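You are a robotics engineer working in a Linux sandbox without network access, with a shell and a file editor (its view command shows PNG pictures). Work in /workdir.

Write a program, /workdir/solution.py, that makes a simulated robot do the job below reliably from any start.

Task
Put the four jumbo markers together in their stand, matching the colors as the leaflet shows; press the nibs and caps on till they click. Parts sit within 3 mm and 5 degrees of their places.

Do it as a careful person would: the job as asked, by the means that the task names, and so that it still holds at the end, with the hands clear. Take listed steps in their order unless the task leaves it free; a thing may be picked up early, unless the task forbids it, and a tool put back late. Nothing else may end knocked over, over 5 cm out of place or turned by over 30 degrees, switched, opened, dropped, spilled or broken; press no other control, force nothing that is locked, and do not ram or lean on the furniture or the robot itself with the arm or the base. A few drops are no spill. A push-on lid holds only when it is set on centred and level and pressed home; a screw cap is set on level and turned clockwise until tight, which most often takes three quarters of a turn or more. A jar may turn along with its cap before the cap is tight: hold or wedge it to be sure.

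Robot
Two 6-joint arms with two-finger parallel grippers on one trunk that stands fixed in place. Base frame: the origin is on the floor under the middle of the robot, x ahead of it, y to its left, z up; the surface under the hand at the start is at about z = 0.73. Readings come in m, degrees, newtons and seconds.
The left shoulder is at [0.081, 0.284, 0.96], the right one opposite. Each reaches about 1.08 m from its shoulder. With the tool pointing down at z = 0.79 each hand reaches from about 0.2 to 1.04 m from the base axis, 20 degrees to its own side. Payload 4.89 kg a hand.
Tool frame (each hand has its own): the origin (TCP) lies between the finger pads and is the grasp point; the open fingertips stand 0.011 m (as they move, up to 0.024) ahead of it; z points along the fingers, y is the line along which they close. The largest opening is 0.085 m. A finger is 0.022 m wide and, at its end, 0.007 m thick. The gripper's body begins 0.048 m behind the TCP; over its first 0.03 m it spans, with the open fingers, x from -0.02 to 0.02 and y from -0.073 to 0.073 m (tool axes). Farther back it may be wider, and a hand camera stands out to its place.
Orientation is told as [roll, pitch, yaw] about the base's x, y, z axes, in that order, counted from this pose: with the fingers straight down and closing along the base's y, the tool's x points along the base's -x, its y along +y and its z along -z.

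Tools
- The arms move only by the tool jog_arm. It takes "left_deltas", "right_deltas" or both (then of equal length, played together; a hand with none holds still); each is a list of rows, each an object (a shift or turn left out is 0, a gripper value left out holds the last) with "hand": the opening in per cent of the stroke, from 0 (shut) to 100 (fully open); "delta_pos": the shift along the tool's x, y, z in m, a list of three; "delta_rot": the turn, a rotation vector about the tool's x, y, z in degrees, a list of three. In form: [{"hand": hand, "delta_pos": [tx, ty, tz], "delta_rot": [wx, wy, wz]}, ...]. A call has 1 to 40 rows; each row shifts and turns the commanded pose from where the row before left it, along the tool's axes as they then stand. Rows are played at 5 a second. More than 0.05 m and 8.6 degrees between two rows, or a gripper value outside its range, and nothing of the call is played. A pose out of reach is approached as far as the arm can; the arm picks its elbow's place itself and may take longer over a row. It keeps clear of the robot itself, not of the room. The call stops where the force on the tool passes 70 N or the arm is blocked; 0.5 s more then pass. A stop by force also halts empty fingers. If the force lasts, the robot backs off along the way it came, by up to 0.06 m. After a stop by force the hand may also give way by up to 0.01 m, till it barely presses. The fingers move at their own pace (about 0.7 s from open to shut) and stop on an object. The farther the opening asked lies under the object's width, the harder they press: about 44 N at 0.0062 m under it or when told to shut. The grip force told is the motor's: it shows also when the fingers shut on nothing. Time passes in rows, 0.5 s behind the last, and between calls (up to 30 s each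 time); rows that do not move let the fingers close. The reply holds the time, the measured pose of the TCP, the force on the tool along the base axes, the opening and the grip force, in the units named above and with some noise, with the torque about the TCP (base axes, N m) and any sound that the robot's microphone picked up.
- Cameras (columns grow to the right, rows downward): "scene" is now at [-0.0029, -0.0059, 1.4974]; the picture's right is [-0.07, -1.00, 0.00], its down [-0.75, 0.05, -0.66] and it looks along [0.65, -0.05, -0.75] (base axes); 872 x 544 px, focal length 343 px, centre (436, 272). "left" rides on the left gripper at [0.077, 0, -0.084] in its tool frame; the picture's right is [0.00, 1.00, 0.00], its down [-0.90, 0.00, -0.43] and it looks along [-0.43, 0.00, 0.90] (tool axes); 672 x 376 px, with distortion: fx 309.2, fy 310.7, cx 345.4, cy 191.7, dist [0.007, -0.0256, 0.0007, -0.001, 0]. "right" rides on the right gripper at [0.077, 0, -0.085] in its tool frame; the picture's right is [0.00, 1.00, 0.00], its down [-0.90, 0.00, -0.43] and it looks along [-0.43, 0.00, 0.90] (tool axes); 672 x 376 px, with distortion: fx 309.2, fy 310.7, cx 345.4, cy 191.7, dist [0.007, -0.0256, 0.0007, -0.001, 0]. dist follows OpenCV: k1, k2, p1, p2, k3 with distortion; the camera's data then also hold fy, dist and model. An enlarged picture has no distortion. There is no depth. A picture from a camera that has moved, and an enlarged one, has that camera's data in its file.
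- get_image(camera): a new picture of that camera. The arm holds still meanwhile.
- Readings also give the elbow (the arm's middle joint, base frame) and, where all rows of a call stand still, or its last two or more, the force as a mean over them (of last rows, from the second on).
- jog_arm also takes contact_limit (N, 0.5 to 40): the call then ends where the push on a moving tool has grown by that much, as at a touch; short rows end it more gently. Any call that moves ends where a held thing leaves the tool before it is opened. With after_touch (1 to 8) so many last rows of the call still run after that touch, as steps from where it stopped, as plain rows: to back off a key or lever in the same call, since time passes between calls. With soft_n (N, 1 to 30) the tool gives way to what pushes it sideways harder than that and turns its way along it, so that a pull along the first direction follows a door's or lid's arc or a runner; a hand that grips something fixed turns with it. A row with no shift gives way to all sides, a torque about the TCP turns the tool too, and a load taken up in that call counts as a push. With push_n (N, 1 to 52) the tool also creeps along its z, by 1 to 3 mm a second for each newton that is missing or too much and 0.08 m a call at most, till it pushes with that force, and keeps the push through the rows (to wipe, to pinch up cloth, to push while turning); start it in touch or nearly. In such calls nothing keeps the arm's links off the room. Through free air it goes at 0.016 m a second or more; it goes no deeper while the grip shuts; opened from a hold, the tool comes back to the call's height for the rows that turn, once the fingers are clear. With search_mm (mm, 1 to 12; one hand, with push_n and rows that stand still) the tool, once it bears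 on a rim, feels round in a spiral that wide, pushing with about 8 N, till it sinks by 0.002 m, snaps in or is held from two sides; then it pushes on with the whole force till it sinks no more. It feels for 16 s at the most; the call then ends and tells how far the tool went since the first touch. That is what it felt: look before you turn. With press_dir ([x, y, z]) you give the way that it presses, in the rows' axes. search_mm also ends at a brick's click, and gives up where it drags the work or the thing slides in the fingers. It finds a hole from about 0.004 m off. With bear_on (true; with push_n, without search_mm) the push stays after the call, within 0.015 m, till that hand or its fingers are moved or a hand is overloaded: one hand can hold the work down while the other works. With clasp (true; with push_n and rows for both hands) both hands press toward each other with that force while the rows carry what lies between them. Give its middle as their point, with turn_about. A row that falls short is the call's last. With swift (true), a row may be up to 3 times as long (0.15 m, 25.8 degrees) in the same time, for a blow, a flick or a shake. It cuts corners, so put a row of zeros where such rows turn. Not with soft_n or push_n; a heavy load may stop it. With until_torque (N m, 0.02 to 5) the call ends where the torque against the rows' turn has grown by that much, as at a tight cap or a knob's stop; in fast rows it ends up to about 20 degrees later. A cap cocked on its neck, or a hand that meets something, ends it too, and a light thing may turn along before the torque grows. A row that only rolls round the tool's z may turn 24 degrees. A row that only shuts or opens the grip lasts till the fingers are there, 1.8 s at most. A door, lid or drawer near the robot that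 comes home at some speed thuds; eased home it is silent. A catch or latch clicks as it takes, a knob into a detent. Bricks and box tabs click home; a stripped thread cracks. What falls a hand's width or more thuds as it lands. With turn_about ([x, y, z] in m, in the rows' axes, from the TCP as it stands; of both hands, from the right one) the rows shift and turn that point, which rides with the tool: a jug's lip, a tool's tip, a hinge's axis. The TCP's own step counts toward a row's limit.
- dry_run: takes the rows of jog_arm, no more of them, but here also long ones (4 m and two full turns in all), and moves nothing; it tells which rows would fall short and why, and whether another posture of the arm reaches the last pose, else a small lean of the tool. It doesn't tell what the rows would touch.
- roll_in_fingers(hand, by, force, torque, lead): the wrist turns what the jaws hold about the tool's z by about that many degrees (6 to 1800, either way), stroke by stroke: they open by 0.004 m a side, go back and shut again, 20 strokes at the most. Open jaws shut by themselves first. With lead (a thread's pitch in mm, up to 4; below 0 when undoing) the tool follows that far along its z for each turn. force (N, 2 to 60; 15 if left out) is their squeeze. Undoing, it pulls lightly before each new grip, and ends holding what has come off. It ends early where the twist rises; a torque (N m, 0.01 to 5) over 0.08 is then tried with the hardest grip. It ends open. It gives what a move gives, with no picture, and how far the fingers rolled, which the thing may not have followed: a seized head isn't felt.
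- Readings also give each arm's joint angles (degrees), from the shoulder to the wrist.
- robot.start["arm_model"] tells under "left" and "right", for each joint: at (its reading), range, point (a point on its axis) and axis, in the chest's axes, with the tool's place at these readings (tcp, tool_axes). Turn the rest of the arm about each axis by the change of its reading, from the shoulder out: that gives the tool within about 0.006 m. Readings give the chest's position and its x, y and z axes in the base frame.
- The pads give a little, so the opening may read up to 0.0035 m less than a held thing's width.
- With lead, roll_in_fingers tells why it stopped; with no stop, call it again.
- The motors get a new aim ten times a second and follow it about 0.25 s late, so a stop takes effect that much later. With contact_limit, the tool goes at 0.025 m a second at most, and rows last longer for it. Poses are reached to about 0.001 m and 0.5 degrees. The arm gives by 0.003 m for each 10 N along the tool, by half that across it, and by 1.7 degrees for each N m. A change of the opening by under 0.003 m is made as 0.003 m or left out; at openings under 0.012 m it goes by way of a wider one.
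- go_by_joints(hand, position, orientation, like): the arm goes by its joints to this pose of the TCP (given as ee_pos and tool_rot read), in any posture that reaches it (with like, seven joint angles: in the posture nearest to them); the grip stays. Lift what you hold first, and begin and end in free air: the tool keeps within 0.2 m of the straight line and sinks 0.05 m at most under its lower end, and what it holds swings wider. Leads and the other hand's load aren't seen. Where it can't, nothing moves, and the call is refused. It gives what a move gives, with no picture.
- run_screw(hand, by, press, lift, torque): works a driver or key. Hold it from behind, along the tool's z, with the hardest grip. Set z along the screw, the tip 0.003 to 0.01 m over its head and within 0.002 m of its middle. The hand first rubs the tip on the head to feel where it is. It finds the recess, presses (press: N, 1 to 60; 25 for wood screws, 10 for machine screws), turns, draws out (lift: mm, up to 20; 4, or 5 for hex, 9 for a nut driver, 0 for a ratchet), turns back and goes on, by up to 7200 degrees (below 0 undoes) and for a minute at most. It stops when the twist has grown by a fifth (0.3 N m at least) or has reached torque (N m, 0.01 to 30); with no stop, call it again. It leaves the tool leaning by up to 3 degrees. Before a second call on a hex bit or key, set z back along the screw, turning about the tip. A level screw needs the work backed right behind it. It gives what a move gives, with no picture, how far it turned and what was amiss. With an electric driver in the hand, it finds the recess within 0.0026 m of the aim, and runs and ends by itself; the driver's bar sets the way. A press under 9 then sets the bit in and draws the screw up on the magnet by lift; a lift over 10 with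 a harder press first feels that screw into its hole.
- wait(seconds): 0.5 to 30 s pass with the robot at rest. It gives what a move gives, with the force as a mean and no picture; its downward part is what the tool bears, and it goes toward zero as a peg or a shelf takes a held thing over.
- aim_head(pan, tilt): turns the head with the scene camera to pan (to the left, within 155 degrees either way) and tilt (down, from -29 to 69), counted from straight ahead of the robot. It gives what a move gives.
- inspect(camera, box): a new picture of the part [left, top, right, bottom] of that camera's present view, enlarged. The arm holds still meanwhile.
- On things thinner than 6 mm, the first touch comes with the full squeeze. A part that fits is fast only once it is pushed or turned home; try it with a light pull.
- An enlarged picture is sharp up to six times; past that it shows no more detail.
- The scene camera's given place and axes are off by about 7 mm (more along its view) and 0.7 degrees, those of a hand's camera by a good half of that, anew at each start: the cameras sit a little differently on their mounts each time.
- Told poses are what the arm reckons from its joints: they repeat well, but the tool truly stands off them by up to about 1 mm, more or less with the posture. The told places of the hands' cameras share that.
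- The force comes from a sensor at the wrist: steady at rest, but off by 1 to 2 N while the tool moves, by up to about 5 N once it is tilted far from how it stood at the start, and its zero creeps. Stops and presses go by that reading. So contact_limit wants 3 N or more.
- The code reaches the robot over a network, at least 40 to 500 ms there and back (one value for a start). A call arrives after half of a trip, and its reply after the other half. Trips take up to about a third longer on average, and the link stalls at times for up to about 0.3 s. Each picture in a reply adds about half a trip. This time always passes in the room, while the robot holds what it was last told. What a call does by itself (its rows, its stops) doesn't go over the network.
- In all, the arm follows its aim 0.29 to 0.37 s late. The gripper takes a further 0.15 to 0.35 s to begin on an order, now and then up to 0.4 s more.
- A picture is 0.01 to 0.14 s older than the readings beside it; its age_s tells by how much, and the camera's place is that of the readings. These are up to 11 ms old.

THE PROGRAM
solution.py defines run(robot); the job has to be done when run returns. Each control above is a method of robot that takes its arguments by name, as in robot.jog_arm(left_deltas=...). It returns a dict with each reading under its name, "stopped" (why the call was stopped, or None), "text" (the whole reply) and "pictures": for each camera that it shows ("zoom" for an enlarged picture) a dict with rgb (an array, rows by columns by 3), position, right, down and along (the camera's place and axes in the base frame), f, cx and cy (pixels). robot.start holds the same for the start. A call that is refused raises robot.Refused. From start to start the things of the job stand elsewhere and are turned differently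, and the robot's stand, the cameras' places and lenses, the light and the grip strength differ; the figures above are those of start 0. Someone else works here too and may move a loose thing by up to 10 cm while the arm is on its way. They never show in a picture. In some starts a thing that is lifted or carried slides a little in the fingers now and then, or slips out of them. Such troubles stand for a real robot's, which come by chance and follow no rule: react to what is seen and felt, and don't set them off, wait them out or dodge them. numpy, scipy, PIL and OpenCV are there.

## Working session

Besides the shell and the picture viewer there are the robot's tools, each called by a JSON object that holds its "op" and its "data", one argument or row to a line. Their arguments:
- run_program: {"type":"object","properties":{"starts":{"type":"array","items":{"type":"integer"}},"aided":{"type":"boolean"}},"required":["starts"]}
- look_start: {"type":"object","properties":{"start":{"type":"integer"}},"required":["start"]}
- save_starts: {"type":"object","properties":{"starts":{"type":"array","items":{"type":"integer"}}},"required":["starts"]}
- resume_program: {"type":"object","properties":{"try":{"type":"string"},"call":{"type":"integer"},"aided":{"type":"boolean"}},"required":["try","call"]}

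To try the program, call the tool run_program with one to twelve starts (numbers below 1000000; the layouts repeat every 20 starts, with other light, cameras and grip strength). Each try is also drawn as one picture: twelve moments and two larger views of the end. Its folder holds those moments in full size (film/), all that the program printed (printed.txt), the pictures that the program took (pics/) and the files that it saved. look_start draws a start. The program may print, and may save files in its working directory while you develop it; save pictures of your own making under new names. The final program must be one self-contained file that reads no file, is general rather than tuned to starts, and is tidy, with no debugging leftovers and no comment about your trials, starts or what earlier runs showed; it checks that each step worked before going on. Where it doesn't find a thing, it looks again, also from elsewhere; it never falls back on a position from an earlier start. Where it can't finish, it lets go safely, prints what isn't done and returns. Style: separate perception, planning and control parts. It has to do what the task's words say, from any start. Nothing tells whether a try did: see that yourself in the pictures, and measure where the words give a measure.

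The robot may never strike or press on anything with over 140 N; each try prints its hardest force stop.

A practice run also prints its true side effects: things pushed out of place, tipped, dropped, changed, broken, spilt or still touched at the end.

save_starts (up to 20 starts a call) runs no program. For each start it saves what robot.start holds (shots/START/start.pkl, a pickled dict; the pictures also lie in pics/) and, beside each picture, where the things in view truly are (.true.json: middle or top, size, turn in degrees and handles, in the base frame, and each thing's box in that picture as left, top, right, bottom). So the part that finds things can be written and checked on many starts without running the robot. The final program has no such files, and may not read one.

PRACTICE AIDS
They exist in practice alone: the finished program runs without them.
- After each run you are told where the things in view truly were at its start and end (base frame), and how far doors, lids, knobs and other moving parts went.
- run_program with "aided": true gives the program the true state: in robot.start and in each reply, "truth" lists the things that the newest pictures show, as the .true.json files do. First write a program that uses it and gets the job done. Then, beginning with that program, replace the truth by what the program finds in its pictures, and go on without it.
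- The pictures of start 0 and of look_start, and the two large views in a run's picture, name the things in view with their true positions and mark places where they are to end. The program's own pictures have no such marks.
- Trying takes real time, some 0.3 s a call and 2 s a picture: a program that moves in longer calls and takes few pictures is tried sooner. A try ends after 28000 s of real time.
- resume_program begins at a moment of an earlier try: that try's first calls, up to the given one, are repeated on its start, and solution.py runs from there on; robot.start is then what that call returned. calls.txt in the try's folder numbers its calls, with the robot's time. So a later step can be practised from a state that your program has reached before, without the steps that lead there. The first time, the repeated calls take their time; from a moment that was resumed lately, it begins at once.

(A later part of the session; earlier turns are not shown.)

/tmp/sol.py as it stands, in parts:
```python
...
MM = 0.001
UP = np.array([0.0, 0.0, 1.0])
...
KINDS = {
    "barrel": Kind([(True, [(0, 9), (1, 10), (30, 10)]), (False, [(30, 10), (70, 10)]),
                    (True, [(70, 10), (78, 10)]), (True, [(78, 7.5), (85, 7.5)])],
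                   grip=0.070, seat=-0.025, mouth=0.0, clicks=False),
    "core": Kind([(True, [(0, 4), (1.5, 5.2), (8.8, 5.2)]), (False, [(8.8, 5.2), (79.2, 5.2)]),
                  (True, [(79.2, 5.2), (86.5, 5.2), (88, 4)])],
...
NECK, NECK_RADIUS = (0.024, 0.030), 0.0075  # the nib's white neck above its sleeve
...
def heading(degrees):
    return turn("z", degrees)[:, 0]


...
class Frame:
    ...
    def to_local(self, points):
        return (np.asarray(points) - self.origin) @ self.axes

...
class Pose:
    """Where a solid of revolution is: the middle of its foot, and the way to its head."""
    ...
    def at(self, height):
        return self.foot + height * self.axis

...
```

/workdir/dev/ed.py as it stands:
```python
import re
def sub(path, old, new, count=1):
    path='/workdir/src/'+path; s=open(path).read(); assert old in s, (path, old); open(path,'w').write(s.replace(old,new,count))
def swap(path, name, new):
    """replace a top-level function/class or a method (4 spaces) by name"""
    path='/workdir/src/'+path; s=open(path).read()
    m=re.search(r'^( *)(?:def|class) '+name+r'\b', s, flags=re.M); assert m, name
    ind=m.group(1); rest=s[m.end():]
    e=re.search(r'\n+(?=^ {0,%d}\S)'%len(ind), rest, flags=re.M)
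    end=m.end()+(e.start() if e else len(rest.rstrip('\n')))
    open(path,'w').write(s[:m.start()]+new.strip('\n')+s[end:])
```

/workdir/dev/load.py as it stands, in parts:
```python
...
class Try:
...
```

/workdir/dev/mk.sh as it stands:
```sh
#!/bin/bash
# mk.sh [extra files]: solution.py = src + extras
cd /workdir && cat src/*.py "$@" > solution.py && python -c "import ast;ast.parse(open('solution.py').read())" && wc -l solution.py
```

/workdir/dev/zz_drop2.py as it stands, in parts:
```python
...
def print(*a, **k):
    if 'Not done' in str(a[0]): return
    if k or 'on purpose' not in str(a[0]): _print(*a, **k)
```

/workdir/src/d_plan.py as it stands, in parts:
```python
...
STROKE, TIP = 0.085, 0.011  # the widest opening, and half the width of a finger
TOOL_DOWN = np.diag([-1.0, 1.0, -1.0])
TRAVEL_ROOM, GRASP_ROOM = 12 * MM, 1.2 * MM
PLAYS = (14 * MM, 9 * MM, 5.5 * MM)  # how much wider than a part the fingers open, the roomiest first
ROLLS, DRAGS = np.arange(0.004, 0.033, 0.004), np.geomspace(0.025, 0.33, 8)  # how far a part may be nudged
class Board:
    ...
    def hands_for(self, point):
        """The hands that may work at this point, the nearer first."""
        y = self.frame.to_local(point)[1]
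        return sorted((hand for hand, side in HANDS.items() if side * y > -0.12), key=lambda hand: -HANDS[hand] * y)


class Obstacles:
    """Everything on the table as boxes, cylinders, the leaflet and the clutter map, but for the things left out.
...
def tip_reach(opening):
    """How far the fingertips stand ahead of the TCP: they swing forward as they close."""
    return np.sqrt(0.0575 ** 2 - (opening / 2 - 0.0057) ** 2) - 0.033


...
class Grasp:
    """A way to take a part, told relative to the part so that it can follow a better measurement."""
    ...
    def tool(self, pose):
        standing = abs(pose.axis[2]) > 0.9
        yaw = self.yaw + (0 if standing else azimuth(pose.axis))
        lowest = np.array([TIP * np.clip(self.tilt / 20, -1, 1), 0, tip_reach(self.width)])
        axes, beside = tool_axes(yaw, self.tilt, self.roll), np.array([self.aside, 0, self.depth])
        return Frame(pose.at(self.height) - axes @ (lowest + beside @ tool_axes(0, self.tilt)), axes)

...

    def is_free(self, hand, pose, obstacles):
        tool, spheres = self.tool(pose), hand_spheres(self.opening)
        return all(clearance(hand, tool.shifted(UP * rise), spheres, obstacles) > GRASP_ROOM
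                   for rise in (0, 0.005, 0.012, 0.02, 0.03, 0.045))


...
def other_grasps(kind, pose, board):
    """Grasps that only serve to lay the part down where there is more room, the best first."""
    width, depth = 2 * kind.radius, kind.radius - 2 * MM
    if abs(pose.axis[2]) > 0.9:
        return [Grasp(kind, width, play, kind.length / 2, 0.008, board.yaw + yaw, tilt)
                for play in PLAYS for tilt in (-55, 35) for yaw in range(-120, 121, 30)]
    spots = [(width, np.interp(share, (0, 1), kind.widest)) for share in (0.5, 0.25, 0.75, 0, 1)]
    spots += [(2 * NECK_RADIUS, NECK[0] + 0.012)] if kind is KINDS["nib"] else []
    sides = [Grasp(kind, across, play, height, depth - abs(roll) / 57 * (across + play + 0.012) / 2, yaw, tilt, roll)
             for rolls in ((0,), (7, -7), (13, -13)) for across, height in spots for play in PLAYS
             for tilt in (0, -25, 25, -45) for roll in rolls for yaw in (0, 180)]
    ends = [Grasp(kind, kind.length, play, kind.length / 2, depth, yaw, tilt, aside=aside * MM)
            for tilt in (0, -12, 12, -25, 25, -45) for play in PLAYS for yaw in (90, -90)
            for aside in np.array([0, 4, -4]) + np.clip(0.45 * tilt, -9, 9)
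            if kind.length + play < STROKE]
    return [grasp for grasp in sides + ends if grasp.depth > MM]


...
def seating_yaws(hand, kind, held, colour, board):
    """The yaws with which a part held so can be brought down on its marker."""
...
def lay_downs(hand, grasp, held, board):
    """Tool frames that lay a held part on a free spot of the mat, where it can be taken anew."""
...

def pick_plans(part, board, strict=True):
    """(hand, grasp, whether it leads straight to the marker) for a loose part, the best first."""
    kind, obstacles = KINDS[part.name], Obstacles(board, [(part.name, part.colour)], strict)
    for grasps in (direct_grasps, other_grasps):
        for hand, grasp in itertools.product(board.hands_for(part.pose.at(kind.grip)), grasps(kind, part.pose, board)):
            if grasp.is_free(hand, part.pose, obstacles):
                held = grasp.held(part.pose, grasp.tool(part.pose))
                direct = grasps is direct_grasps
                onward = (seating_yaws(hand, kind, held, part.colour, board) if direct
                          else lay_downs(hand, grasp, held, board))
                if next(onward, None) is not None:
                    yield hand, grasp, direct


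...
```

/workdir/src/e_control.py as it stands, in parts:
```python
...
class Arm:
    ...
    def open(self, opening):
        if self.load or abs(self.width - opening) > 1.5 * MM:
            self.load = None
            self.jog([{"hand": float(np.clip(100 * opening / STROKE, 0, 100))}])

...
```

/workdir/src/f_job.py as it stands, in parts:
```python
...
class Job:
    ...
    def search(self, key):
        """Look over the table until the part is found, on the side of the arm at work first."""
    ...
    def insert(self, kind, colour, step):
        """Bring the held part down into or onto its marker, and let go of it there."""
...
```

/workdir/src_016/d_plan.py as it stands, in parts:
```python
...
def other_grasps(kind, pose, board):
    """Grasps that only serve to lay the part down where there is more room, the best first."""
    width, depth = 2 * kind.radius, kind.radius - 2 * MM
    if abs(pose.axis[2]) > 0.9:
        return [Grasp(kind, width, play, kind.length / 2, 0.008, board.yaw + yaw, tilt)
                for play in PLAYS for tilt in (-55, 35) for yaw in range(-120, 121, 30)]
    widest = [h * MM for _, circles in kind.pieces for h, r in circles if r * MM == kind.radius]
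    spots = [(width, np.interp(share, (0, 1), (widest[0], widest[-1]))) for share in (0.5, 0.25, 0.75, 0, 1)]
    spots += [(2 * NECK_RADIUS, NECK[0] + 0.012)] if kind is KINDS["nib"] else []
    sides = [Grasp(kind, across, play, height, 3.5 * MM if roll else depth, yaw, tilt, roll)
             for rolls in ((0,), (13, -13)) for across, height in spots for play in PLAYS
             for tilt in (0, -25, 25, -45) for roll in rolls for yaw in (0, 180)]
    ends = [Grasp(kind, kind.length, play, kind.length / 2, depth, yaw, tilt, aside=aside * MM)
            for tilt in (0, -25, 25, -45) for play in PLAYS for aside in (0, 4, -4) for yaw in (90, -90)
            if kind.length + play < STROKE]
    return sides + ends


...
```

View /tmp/m.png

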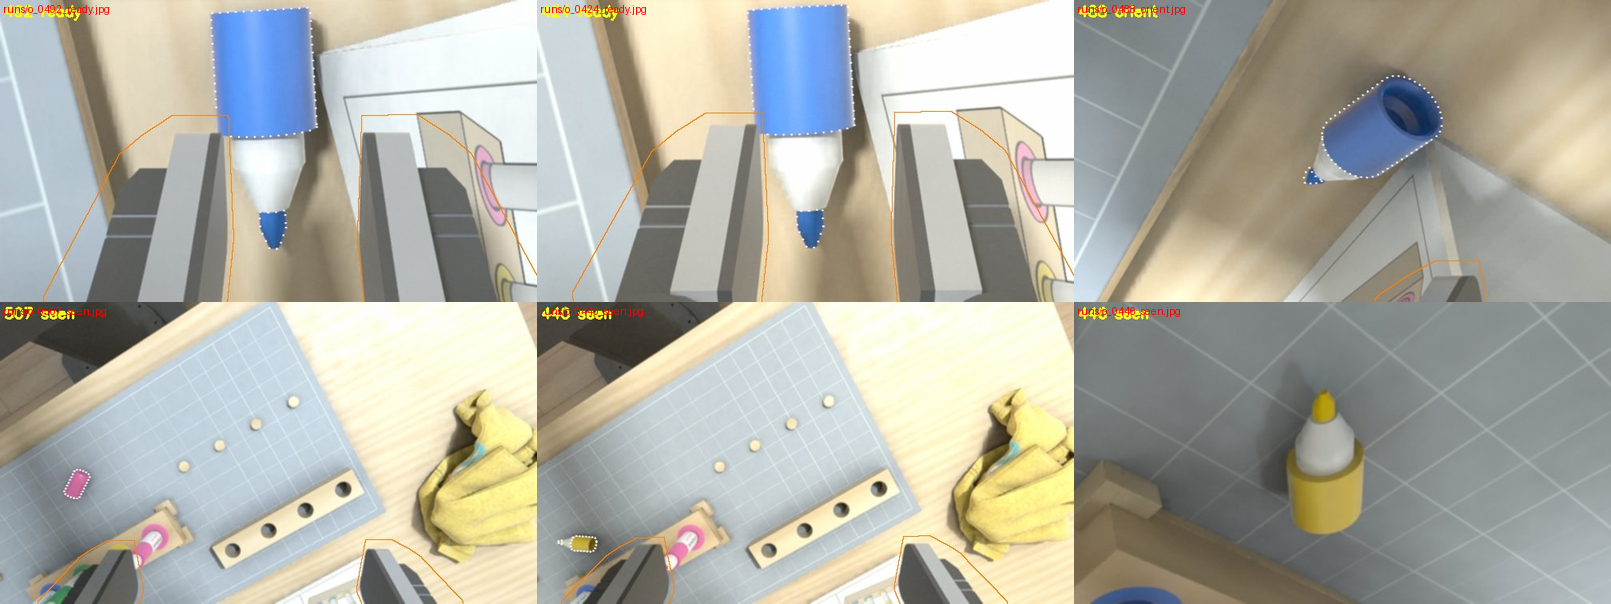

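```bash
cd /workdir; cat > dev/t37.py <<'E'
import re,glob,collections
C=collections.defaultdict(collections.Counter)
for f in sorted(glob.glob('runs/0[1-9]*/log.txt')):
    if int(f[5:8])<16: continue
    L=open(f).read().split('\n'); name=None
    for i,l in enumerate(L):
        m=re.search(r'== \w+ (\w+)',l) or re.search(r'orient \w+ (\w+)',l)
        if m: name=m.group(1)
        m=re.search(r' pick \w+ w (\d+) play (\d+) h (-?\d+) yaw (-?\d+) tilt (-?\d+) roll (\S+)',l)
        if not m: continue
        w,play,h,yaw,tilt,roll=m.groups()
        out='?'
        for k in L[i+1:]:
            if 'SETBACK' in k: out=k.split('SETBACK')[1].strip()[:26]; break
            if ' held ' in k or 'laid down' in k or 'MESS' in k or 'noway' in k: out='ok'; break
        if "isn't where" in out: continue
        direct=roll=='0.0' and w in('10','20') and int(h)=={'barrel':70,'core':80,'nib':14 if abs(int(tilt))<5 else 12,'cap':18}[name]
        key=(name,'direct') if direct else (name,'w'+w,'h'+h,'yaw'+yaw,'tilt'+tilt,'roll'+roll)
        C[key][out]+=1
for k in sorted(C): print(*k,dict(C[k]))
E
python dev/t37.py
```

```text
barrel direct {'ok': 219}
barrel w20 h1 yaw0 tilt0 roll0 {'ok': 1}
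barrel w20 h1 yaw180 tilt-25 roll0 {'ok': 1}
barrel w20 h1 yaw180 tilt-45 roll-13 {'ok': 1}
barrel w20 h20 yaw0 tilt-25 roll7 {'ok': 1}
barrel w20 h20 yaw0 tilt0 roll7 {'the fingers met something ': 2}
barrel w20 h20 yaw180 tilt-45 roll0 {'ok': 1}
barrel w20 h20 yaw180 tilt-45 roll13 {'ok': 1}
barrel w20 h20 yaw180 tilt0 roll13 {'the fingers met something ': 1}
barrel w20 h40 yaw0 tilt0 roll0 {'ok': 3}
barrel w20 h40 yaw0 tilt0 roll13 {'ok': 2}
barrel w20 h40 yaw180 tilt-25 roll7 {'the fingers met something ': 1}
barrel w20 h40 yaw180 tilt0 roll13 {'ok': 1}
barrel w20 h59 yaw0 tilt-25 roll-13 {'ok': 1}
barrel w20 h78 yaw0 tilt-45 roll-13 {'ok': 1}
cap direct {'ok': 142}
cap w20 h0 yaw0 tilt-25 roll0 {'ok': 1}
cap w20 h0 yaw180 tilt-45 roll0 {'ok': 2}
cap w20 h16 yaw0 tilt-45 roll-13 {'ok': 1}
cap w20 h16 yaw0 tilt0 roll0 {'ok': 11}
cap w20 h16 yaw180 tilt-25 roll0 {'ok': 4}
cap w20 h16 yaw180 tilt-25 roll13 {'ok': 1}
cap w20 h16 yaw180 tilt-45 roll0 {'ok': 2}
cap w20 h16 yaw180 tilt0 roll0 {'ok': 6}
cap w20 h24 yaw0 tilt0 roll0 {'ok': 2}
cap w20 h32 yaw0 tilt-45 roll0 {'ok': 1}
cap w20 h32 yaw0 tilt0 roll0 {'ok': 1}
cap w20 h8 yaw0 tilt0 roll0 {'ok': 2}
cap w34 h17 yaw90 tilt-25 roll0.0 {'ok': 1}
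core direct {'ok': 203, 'stopped in row 9 (right ha': 1}
core w10 h2 yaw180 tilt-25 roll0 {'the fingers met something ': 1}
core w10 h2 yaw180 tilt-25 roll7 {'ok': 1}
core w10 h23 yaw0 tilt0 roll7 {'the fingers met something ': 1}
core w10 h23 yaw180 tilt-25 roll-7 {'ok': 1}
core w10 h44 yaw0 tilt0 roll0 {'ok': 3}
core w10 h44 yaw180 tilt-25 roll0 {'ok': 2}
core w10 h44 yaw180 tilt0 roll0 {'ok': 1}
core w10 h44 yaw180 tilt0 roll7 {'the fingers met something ': 1, 'ok': 1}
nib direct {'ok': 150, "the fingers didn't close o": 2}
nib w15 h36 yaw0 tilt-25 roll7 {'the fingers met something ': 1, "the fingers didn't close o": 2}
nib w15 h36 yaw0 tilt-45 roll0 {'ok': 2}
nib w15 h36 yaw0 tilt0 roll0 {'ok': 2}
nib w15 h36 yaw180 tilt0 roll7 {'ok': 1}
nib w20 h0 yaw0 tilt-25 roll13 {'ok': 2}
nib w20 h0 yaw180 tilt-25 roll0 {'ok': 2}
nib w20 h0 yaw180 tilt-45 roll13 {'ok': 1}
nib w20 h12 yaw0 tilt-45 roll7 {'the fingers met something ': 1}
nib w20 h12 yaw0 tilt0 roll0 {'ok': 9}
nib w20 h12 yaw0 tilt25 roll0 {'ok': 1}
nib w20 h12 yaw180 tilt-45 roll0 {'ok': 2}
nib w20 h12 yaw180 tilt0 roll0 {'ok': 1}
nib w20 h18 yaw0 tilt-45 roll7 {'the fingers met something ': 1}
nib w20 h18 yaw0 tilt0 roll0 {'ok': 4}
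nib w20 h24 yaw0 tilt-25 roll7 {'the fingers met something ': 1}
nib w20 h24 yaw0 tilt-45 roll0 {'ok': 1}
nib w20 h6 yaw0 tilt-25 roll7 {'ok': 1}
nib w48 h24 yaw90 tilt0 roll0.0 {'ok': 5}
```

```bash
cd /workdir; grep -l "pick .* w 15 " runs/0[1-9]*/log.txt | tr '\n' ' '; echo; grep -l "pick .* w 48 " runs/0[1-9]*/log.txt | tr '\n' ' '; echo
cat > /tmp/e.py <<'E'
import sys; sys.path.insert(0,'/workdir/dev')
from ed import *
sub('d_plan.py','''    spots = [(width, np.interp(share, (0, 1), kind.widest)) for share in (0.5, 0.25, 0.75, 0, 1)]
    spots += [(2 * NECK_RADIUS, NECK[0] + 0.012)] if kind is KINDS["nib"] else []
    sides = [Grasp(kind, across, play, height, depth - abs(roll) / 57 * (across + play + 0.012) / 2, yaw, tilt, roll)
             for rolls in ((0,), (7, -7), (13, -13)) for across, height in spots for play in PLAYS
''','''    heights = np.interp((0.5, 0.25, 0.75, 0, 1), (0, 1), kind.widest)
    sides = [Grasp(kind, width, play, height, depth - abs(roll) / 57 * (width + play + 0.012) / 2, yaw, tilt, roll)
             for rolls in ((0,), (7, -7), (13, -13)) for height in heights for play in PLAYS
''')
sub('d_plan.py','''    def is_free(self, hand, pose, obstacles):
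''','''    def is_firm(self, pose):
        """Whether the pads take enough of the part's full width, with their rims to spare."""
        x, _, z = self.tool(pose).to_local(pose.at(np.arange(*self.kind.widest, MM)[:, None])).T
        rim = self.kind.radius / 5
        return np.sum((np.abs(x) < TIP - rim) & (z < tip_reach(self.width) - rim)) * MM >= BITE

    def is_free(self, hand, pose, obstacles):
''')
sub('d_plan.py','''TRAVEL_ROOM, GRASP_ROOM = 12 * MM, 1.2 * MM
''','''TRAVEL_ROOM, GRASP_ROOM, BITE = 12 * MM, 1.2 * MM, 4 * MM
''')
swap('d_plan.py','pick_plans','''def pick_plans(part, board, strict=True):
    """(hand, grasp, whether it leads straight to the marker) for a loose part, the best first."""
    kind, obstacles = KINDS[part.name], Obstacles(board, [(part.name, part.colour)], strict)
    for direct, grasps in ((True, direct_grasps), (False, other_grasps)):
        for hand, grasp in itertools.product(board.hands_for(part.pose.at(kind.grip)), grasps(kind, part.pose, board)):
            if (direct or not strict or grasp.is_firm(part.pose)) and grasp.is_free(hand, part.pose, obstacles):
                held = grasp.held(part.pose, grasp.tool(part.pose))
                onward = (seating_yaws(hand, kind, held, part.colour, board) if direct
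                          else lay_downs(hand, grasp, held, board))
                if next(onward, None) is not None:
                    yield hand, grasp, direct
''')
E
python /tmp/e.py; dev/mk.sh; python dev/lint.py
cat > dev/t38.py <<'E'
from load import *
T=Try('/workdir/runs/045_start432'); b=T.board
for n,k in KINDS.items():
    pose=Pose(np.zeros(3),heading(0)); G=other_grasps(k,pose,b)
    print(n,len(G),sum(g.is_firm(pose) for g in G),'standing',[sum(g.is_firm(Pose(np.zeros(3),s*UP)) for g in other_grasps(k,Pose(np.zeros(3),s*UP),b)) for s in (1,-1)],len(other_grasps(k,Pose(np.zeros(3),UP),b)))
k=KINDS['nib']
for g in other_grasps(k,pose,b):
    if g.yaw==90 and g.play==PLAYS[0]:
        x,_,z=g.tool(pose).to_local(pose.at(0.02)); print(g.tilt,round(g.aside*1000),'x %.1f in %.1f'%(x*1000,(tip_reach(g.width)-z)*1000),bool(g.is_firm(pose)),end=' | ')
E
python dev/t38.py
```

```text
runs/016_start220/log.txt runs/016_start228/log.txt runs/016_start229/log.txt runs/023_start323/log.txt runs/045_start423/log.txt runs/045_start432/log.txt runs/048_start332/log.txt runs/048_start432/log.txt 
runs/013_start203/log.txt runs/013_start207/log.txt runs/013_start212/log.txt runs/016_start237/log.txt runs/023_start327/log.txt runs/023_start337/log.txt runs/024_start327/log.txt runs/045_start427/log.txt 
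1889 solution.py
0 long
barrel 600 360 standing [np.int64(54), np.int64(54)] 54
core 280 124 standing [np.int64(54), np.int64(54)] 54
nib 708 444 standing [np.int64(54), np.int64(54)] 54
cap 708 444 standing [np.int64(54), np.int64(54)] 54
0 0 x 0.0 in 8.0 True | 0 4 x -4.0 in 8.0 True | 0 -4 x 4.0 in 8.0 True | -12 -5 x 0.3 in 6.7 True | -12 -1 x -3.6 in 7.5 True | -12 -9 x 4.3 in 5.9 True | 12 5 x -0.3 in 6.7 True | 12 9 x -4.3 in 5.9 True | 12 1 x 3.6 in 7.5 True | -25 -9 x 0.5 in 3.4 True | -25 -5 x -3.1 in 5.1 True | -25 -13 x 4.2 in 1.8 False | 25 9 x -0.5 in 3.4 True | 25 13 x -4.2 in 1.8 False | 25 5 x 3.1 in 5.1 True | -45 -9 x 1.0 in -0.7 False | -45 -5 x -1.8 in 2.1 True | -45 -13 x 3.8 in -3.5 False | 
```

```bash
cd /workdir; cat > /tmp/e.py <<'E'
import sys; sys.path.insert(0,'/workdir/dev')
from ed import *
sub('d_plan.py','''    def is_firm(self, pose):
        """Whether the pads take enough of the part's full width, with their rims to spare."""
        x, _, z = self.tool(pose).to_local(pose.at(np.arange(*self.kind.widest, MM)[:, None])).T
        rim = self.kind.radius / 5
        return np.sum((np.abs(x) < TIP - rim) & (z < tip_reach(self.width) - rim)) * MM >= BITE
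''','''    def bite(self, pose):
        """How long a piece of the part's widest section lies well within the pads; a poor bite squeezes it out."""
        x, _, z = self.tool(pose).to_local(pose.at(np.arange(*self.kind.widest, MM)[:, None])).T
        rim = self.width / 10
        return np.sum((np.abs(x) < TIP - rim) & (z < tip_reach(self.width) - rim)) * MM
''')
sub('d_plan.py','''TRAVEL_ROOM, GRASP_ROOM, BITE = 12 * MM, 1.2 * MM, 4 * MM
''','''TRAVEL_ROOM, GRASP_ROOM = 12 * MM, 1.2 * MM
GOOD_BITE, LEAST_BITE = 3.5 * MM, 1.5 * MM
''')
sub('d_plan.py','''    return [grasp for grasp in sides + ends if grasp.depth > MM]
''','''    return sides + ends
''')
sub('d_plan.py','''            if (direct or not strict or grasp.is_firm(part.pose)) and grasp.is_free(hand, part.pose, obstacles):
''','''            firm = direct or grasp.bite(part.pose) > (GOOD_BITE if strict else LEAST_BITE)
            if firm and grasp.is_free(hand, part.pose, obstacles):
''')
E
python /tmp/e.py; dev/mk.sh; python dev/lint.py; sed -i 's/g.is_firm(pose)/g.bite(pose)>GOOD_BITE/g; s/g.is_firm(Pose(np.zeros(3),s\*UP))/g.bite(Pose(np.zeros(3),s*UP))>GOOD_BITE/' dev/t38.py; python dev/t38.py | cut -c1-700; dev/mk.sh dev/z_debug.py
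```

```text
1891 solution.py
0 long
barrel 600 360 standing [np.int64(54), np.int64(54)] 54
core 600 124 standing [np.int64(54), np.int64(54)] 54
nib 708 426 standing [np.int64(54), np.int64(54)] 54
cap 708 438 standing [np.int64(54), np.int64(54)] 54
0 0 x 0.0 in 8.0 True | 0 4 x -4.0 in 8.0 True | 0 -4 x 4.0 in 8.0 True | -12 -5 x 0.3 in 6.7 True | -12 -1 x -3.6 in 7.5 True | -12 -9 x 4.3 in 5.9 True | 12 5 x -0.3 in 6.7 True | 12 9 x -4.3 in 5.9 True | 12 1 x 3.6 in 7.5 True | -25 -9 x 0.5 in 3.4 False | -25 -5 x -3.1 in 5.1 True | -25 -13 x 4.2 in 1.8 False | 25 9 x -0.5 in 3.4 False | 25 13 x -4.2 in 1.8 False | 25 5 x 3.1 in 5.1 True | -45 -9 x 1.0 in -0.7 False | -45 -5 x -1.8 in 2.1 False | -45 -13 x 3.8 in -3.5 False | 
1998 solution.py
```

{"op": "run_program", "data": {
  "starts": [452,440,443,448,449]
}}

```text
start 452: the program ran to its end; ended at 1200 s after 778 calls; force stops 0; side effects: none; picture: runs/049_start452/film.png
truly, at the start (base frame, m): pink jumbo barrel middle [0.535, 0.228, 0.789], turned -90.0 degrees; pink ink core middle [0.535, -0.374, 0.791], turned -90.0 degrees; yellow jumbo barrel middle [0.535, 0.116, 0.789], turned -90.0 degrees; yellow ink core middle [0.535, -0.206, 0.791], turned -90.0 degrees; green jumbo barrel middle [0.535, 0.284, 0.789], turned -90.0 degrees; green ink core middle [0.535, -0.318, 0.791], turned -90.0 degrees; blue jumbo barrel middle [0.535, 0.172, 0.789], turned -90.0 degrees; blue ink core middle [0.535, -0.262, 0.791], turned -90.0 degrees; pink jumbo nib middle [0.375, 0.321, 0.757], turned -24.0 degrees; pink jumbo cap middle [0.351, -0.021, 0.757], turned 109.0 degrees; yellow jumbo nib middle [0.358, -0.202, 0.757], turned -142.0 degrees; yellow jumbo cap middle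 [0.446, -0.344, 0.757], turned 27.0 degrees; green jumbo nib middle [0.49, 0.317, 0.757], turned -44.0 degrees; green jumbo cap middle [0.582, -0.344, 0.757], turned 59.0 degrees; blue jumbo nib middle [0.634, 0.257, 0.74], turned -11.0 degrees; blue jumbo cap middle [0.537, -0.441, 0.74], turned 132.0 degrees
truly, at the end (base frame, m): pink jumbo barrel middle [0.464, 0.039, 0.794], turned -89.0 degrees; yellow jumbo barrel middle [0.464, -0.016, 0.794], turned -89.0 degrees; green jumbo barrel middle [0.466, -0.072, 0.794], turned -90.0 degrees; blue jumbo barrel middle [0.465, -0.129, 0.794], turned -90.0 degrees; pink jumbo nib middle [0.464, 0.039, 0.854], turned 172.0 degrees; pink jumbo cap middle [0.464, 0.039, 0.871], turned -171.0 degrees; yellow jumbo nib middle [0.464, -0.016, 0.854], turned -175.0 degrees; yellow jumbo cap middle [0.464, -0.016, 0.871], turned -168.0 degrees; green jumbo nib middle [0.466, -0.072, 0.854], turned 170.0 degrees; green jumbo cap middle [0.466, -0.072, 0.871], turned -177.0 degrees; blue jumbo nib middle [0.465, -0.129, 0.854], turned 80.0 degrees; blue jumbo cap middle [0.465, -0.129, 0.871], turned -168.0 degrees
All four markers are put together.

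start 440: the program ran to its end; ended at 1191 s after 820 calls; force stops 0; side effects: none; picture: runs/049_start440/film.png
truly, at the start (base frame, m): pink jumbo barrel middle [0.735, 0.278, 0.789], turned -90.0 degrees; pink ink core middle [0.735, -0.324, 0.791], turned -90.0 degrees; yellow jumbo barrel middle [0.735, 0.166, 0.789], turned -90.0 degrees; yellow ink core middle [0.735, -0.156, 0.791], turned -90.0 degrees; green jumbo barrel middle [0.735, 0.334, 0.789], turned -90.0 degrees; green ink core middle [0.735, -0.268, 0.791], turned -90.0 degrees; blue jumbo barrel middle [0.735, 0.222, 0.789], turned -90.0 degrees; blue ink core middle [0.735, -0.212, 0.791], turned -90.0 degrees; pink jumbo nib middle [0.64, 0.354, 0.757], turned 17.0 degrees; pink jumbo cap middle [0.661, -0.18, 0.757], turned 69.0 degrees; yellow jumbo nib middle [0.51, 0.251, 0.757], turned 63.0 degrees; yellow jumbo cap middle [0.684, -0.268, 0.757], turned 82.0 degrees; green jumbo nib middle [0.858, 0.325, 0.74], turned -158.0 degrees; green jumbo cap middle [0.677, -0.423, 0.74], turned 51.0 degrees; blue jumbo nib middle [0.685, 0.399, 0.74], turned 63.0 degrees; blue jumbo cap middle [0.697, -0.233, 0.757], turned 78.0 degrees
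truly, at the end (base frame, m): pink jumbo barrel middle [0.664, 0.088, 0.794], turned -91.0 degrees; yellow jumbo barrel middle [0.664, 0.033, 0.794], turned -90.0 degrees; green jumbo barrel middle [0.664, -0.023, 0.794], turned -90.0 degrees; blue jumbo barrel middle [0.664, -0.08, 0.794], turned -68.0 degrees; pink jumbo nib middle [0.664, 0.088, 0.854], turned -36.0 degrees; pink jumbo cap middle [0.664, 0.088, 0.871], turned -171.0 degrees; yellow jumbo nib middle [0.664, 0.033, 0.854], turned 171.0 degrees; yellow jumbo cap middle [0.664, 0.033, 0.871], turned -180.0 degrees; green jumbo nib middle [0.664, -0.023, 0.854], turned -105.0 degrees; green jumbo cap middle [0.664, -0.023, 0.871], turned 180.0 degrees; blue jumbo nib middle [0.664, -0.08, 0.854], turned -139.0 degrees; blue jumbo cap middle [0.664, -0.08, 0.871], turned 149.0 degrees
blue barrel: it slipped out of the fingers
green nib: it isn't where it was seen before
All four markers are put together.

start 443: the program ran to its end; ended at 1494 s after 1026 calls; force stops 0; side effects: none; picture: runs/049_start443/film.png
truly, at the start (base frame, m): pink jumbo barrel middle [0.535, 0.278, 0.789], turned -90.0 degrees; pink ink core middle [0.535, -0.324, 0.791], turned -90.0 degrees; yellow jumbo barrel middle [0.535, 0.166, 0.789], turned -90.0 degrees; yellow ink core middle [0.535, -0.156, 0.791], turned -90.0 degrees; green jumbo barrel middle [0.535, 0.334, 0.789], turned -90.0 degrees; green ink core middle [0.535, -0.268, 0.791], turned -90.0 degrees; blue jumbo barrel middle [0.535, 0.222, 0.789], turned -90.0 degrees; blue ink core middle [0.535, -0.212, 0.791], turned -90.0 degrees; pink jumbo nib middle [0.367, 0.24, 0.757], turned 99.0 degrees; pink jumbo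 cap middle [0.39, 0.113, 0.757], turned 139.0 degrees; yellow jumbo nib middle [0.463, -0.156, 0.757], turned 86.0 degrees; yellow jumbo cap middle [0.583, -0.231, 0.757], turned -113.0 degrees; green jumbo nib middle [0.576, 0.318, 0.757], turned -88.0 degrees; green jumbo cap middle [0.498, -0.354, 0.757], turned -44.0 degrees; blue jumbo nib middle [0.419, 0.436, 0.74], turned 34.0 degrees; blue jumbo cap middle [0.488, -0.397, 0.74], turned 123.0 degrees
truly, at the end (base frame, m): pink jumbo barrel middle [0.464, 0.088, 0.794], turned -77.0 degrees; yellow jumbo barrel middle [0.464, 0.033, 0.794], turned -91.0 degrees; green jumbo barrel middle [0.464, -0.024, 0.794], turned -90.0 degrees; blue jumbo barrel middle [0.464, -0.079, 0.794], turned -105.0 degrees; pink jumbo nib middle [0.464, 0.088, 0.854], turned -171.0 degrees; pink jumbo cap middle [0.464, 0.088, 0.871], turned -168.0 degrees; yellow jumbo nib middle [0.464, 0.033, 0.854], turned -171.0 degrees; yellow jumbo cap middle [0.464, 0.033, 0.871], turned 170.0 degrees; green jumbo nib middle [0.464, -0.024, 0.854], turned 171.0 degrees; green jumbo cap middle [0.464, -0.024, 0.871], turned 167.0 degrees; blue jumbo nib middle [0.464, -0.079, 0.854], turned 165.0 degrees; blue jumbo cap middle [0.464, -0.079, 0.871], turned -168.0 degrees
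blue cap: it catches on its marker
All four markers are put together.

start 448: the program ran to its end; ended at 1153 s after 737 calls; force stops 0; side effects: none; picture: runs/049_start448/film.png
truly, at the start (base frame, m): pink jumbo barrel middle [0.585, 0.178, 0.789], turned -90.0 degrees; pink ink core middle [0.585, -0.424, 0.791], turned -90.0 degrees; yellow jumbo barrel middle [0.585, 0.066, 0.789], turned -90.0 degrees; yellow ink core middle [0.585, -0.256, 0.791], turned -90.0 degrees; green jumbo barrel middle [0.585, 0.234, 0.789], turned -90.0 degrees; green ink core middle [0.585, -0.368, 0.791], turned -90.0 degrees; blue jumbo barrel middle [0.585, 0.122, 0.789], turned -90.0 degrees; blue ink core middle [0.585, -0.312, 0.791], turned -90.0 degrees; pink jumbo nib middle [0.536, 0.128, 0.757], turned -98.0 degrees; pink jumbo cap middle [0.532, -0.248, 0.757], turned -107.0 degrees; yellow jumbo nib middle [0.401, 0.01, 0.757], turned -162.0 degrees; yellow jumbo cap middle [0.407, -0.408, 0.757], turned -54.0 degrees; green jumbo nib middle [0.413, 0.106, 0.757], turned 50.0 degrees; green jumbo cap middle [0.48, -0.508, 0.74], turned 45.0 degrees; blue jumbo nib middle [0.429, 0.224, 0.757], turned -37.0 degrees; blue jumbo cap middle [0.359, -0.312, 0.757], turned -97.0 degrees
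truly, at the end (base frame, m): pink jumbo barrel middle [0.514, -0.011, 0.794], turned -90.0 degrees; yellow jumbo barrel middle [0.585, 0.065, 0.789], turned -89.0 degrees; yellow ink core middle [0.585, -0.256, 0.791], turned -90.0 degrees; green jumbo barrel middle [0.514, -0.123, 0.794], turned -91.0 degrees; blue jumbo barrel middle [0.514, -0.178, 0.794], turned -3.0 degrees; blue ink core middle [0.514, -0.178, 0.804], turned -100.0 degrees; pink jumbo nib middle [0.514, -0.011, 0.854], turned -164.0 degrees; pink jumbo cap middle [0.514, -0.011, 0.871], turned 166.0 degrees; yellow jumbo nib middle [0.4, 0.009, 0.757], turned -73.0 degrees; yellow jumbo cap middle [0.408, -0.407, 0.757], turned 34.0 degrees; green jumbo nib middle [0.514, -0.123, 0.854], turned -172.0 degrees; green jumbo cap middle [0.514, -0.123, 0.871], turned 180.0 degrees; blue jumbo nib middle [0.514, -0.178, 0.854], turned 170.0 degrees; blue jumbo cap middle [0.514, -0.178, 0.871], turned 166.0 degrees
yellow barrel: it isn't where it was seen before
blue barrel: it slipped out of the fingers
yellow barrel: it isn't where it was seen before
blue barrel: it isn't where it was seen before
yellow barrel: it isn't where it was seen before
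yellow barrel: it isn't where it was seen before
yellow barrel: it isn't where it was seen before
yellow barrel: it isn't where it was seen before
yellow barrel: it isn't where it was seen before
yellow barrel: it isn't where it was seen before
Not done: yellow barrel, yellow core, yellow nib, yellow cap.

start 449: the program ran to its end; ended at 1577 s after 940 calls; force stops 0; side effects: none; picture: runs/049_start449/film.png
truly, at the start (base frame, m): pink jumbo barrel middle [0.685, 0.228, 0.789], turned -90.0 degrees; pink ink core middle [0.685, -0.374, 0.791], turned -90.0 degrees; yellow jumbo barrel middle [0.685, 0.116, 0.789], turned -90.0 degrees; yellow ink core middle [0.685, -0.206, 0.791], turned -90.0 degrees; green jumbo barrel middle [0.685, 0.284, 0.789], turned -90.0 degrees; green ink core middle [0.685, -0.318, 0.791], turned -90.0 degrees; blue jumbo barrel middle [0.685, 0.172, 0.789], turned -90.0 degrees; blue ink core middle [0.685, -0.262, 0.791], turned -90.0 degrees; pink jumbo nib middle [0.69, 0.425, 0.74], turned -72.0 degrees; pink jumbo cap middle [0.637, -0.218, 0.757], turned 37.0 degrees; yellow jumbo nib middle [0.554, -0.029, 0.757], turned -63.0 degrees; yellow jumbo cap middle [0.585, -0.397, 0.757], turned 42.0 degrees; green jumbo nib middle [0.592, 0.246, 0.757], turned -6.0 degrees; green jumbo cap middle [0.632, -0.407, 0.757], turned -81.0 degrees; blue jumbo nib middle [0.612, 0.194, 0.757], turned -32.0 degrees; blue jumbo cap middle [0.737, -0.338, 0.757], turned 92.0 degrees
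truly, at the end (base frame, m): pink jumbo barrel middle [0.615, 0.038, 0.794], turned -90.0 degrees; pink ink core middle [0.614, 0.039, 0.804], turned -90.0 degrees; yellow jumbo barrel middle [0.614, -0.018, 0.794], turned -90.0 degrees; yellow ink core middle [0.614, -0.017, 0.804], turned -91.0 degrees; green jumbo barrel middle [0.614, -0.074, 0.794], turned -89.0 degrees; blue jumbo barrel middle [0.614, -0.129, 0.794], turned -89.0 degrees; blue ink core middle [0.614, -0.129, 0.804], turned -92.0 degrees; pink jumbo nib middle [0.687, 0.423, 0.74], turned -73.0 degrees; pink jumbo cap middle [0.638, -0.217, 0.757], turned 34.0 degrees; yellow jumbo nib middle [0.614, -0.018, 0.854], turned 171.0 degrees; yellow jumbo cap middle [0.614, -0.018, 0.871], turned -169.0 degrees; green jumbo nib middle [0.614, -0.074, 0.854], turned -171.0 degrees; green jumbo cap middle [0.614, -0.074, 0.871], turned 163.0 degrees; blue jumbo nib middle [0.614, -0.129, 0.854], turned 169.0 degrees; blue jumbo cap middle [0.614, -0.129, 0.871], turned -165.0 degrees
pink nib: it isn't where it was seen before
pink nib: it is nowhere to be seen
pink nib: it is nowhere to be seen
pink nib: it is nowhere to be seen
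pink nib: it is nowhere to be seen
pink nib: it is nowhere to be seen
pink nib: it is nowhere to be seen
pink nib: it is nowhere to be seen
Not done: pink nib, pink cap.
```

```bash
cd /workdir; ls; ls runs | tail -20
```

```text
dev
pics
runs
shots
solution.py
src
src_016
src_018
src_024
src_044
start0
043_start416
044_start403
044_start412
045_start421
045_start423
045_start424
045_start427
045_start430
045_start431
045_start432
045_start439
046_start432
047_start432
048_start332
048_start432
049_start440
049_start443
049_start448
049_start449
049_start452
```

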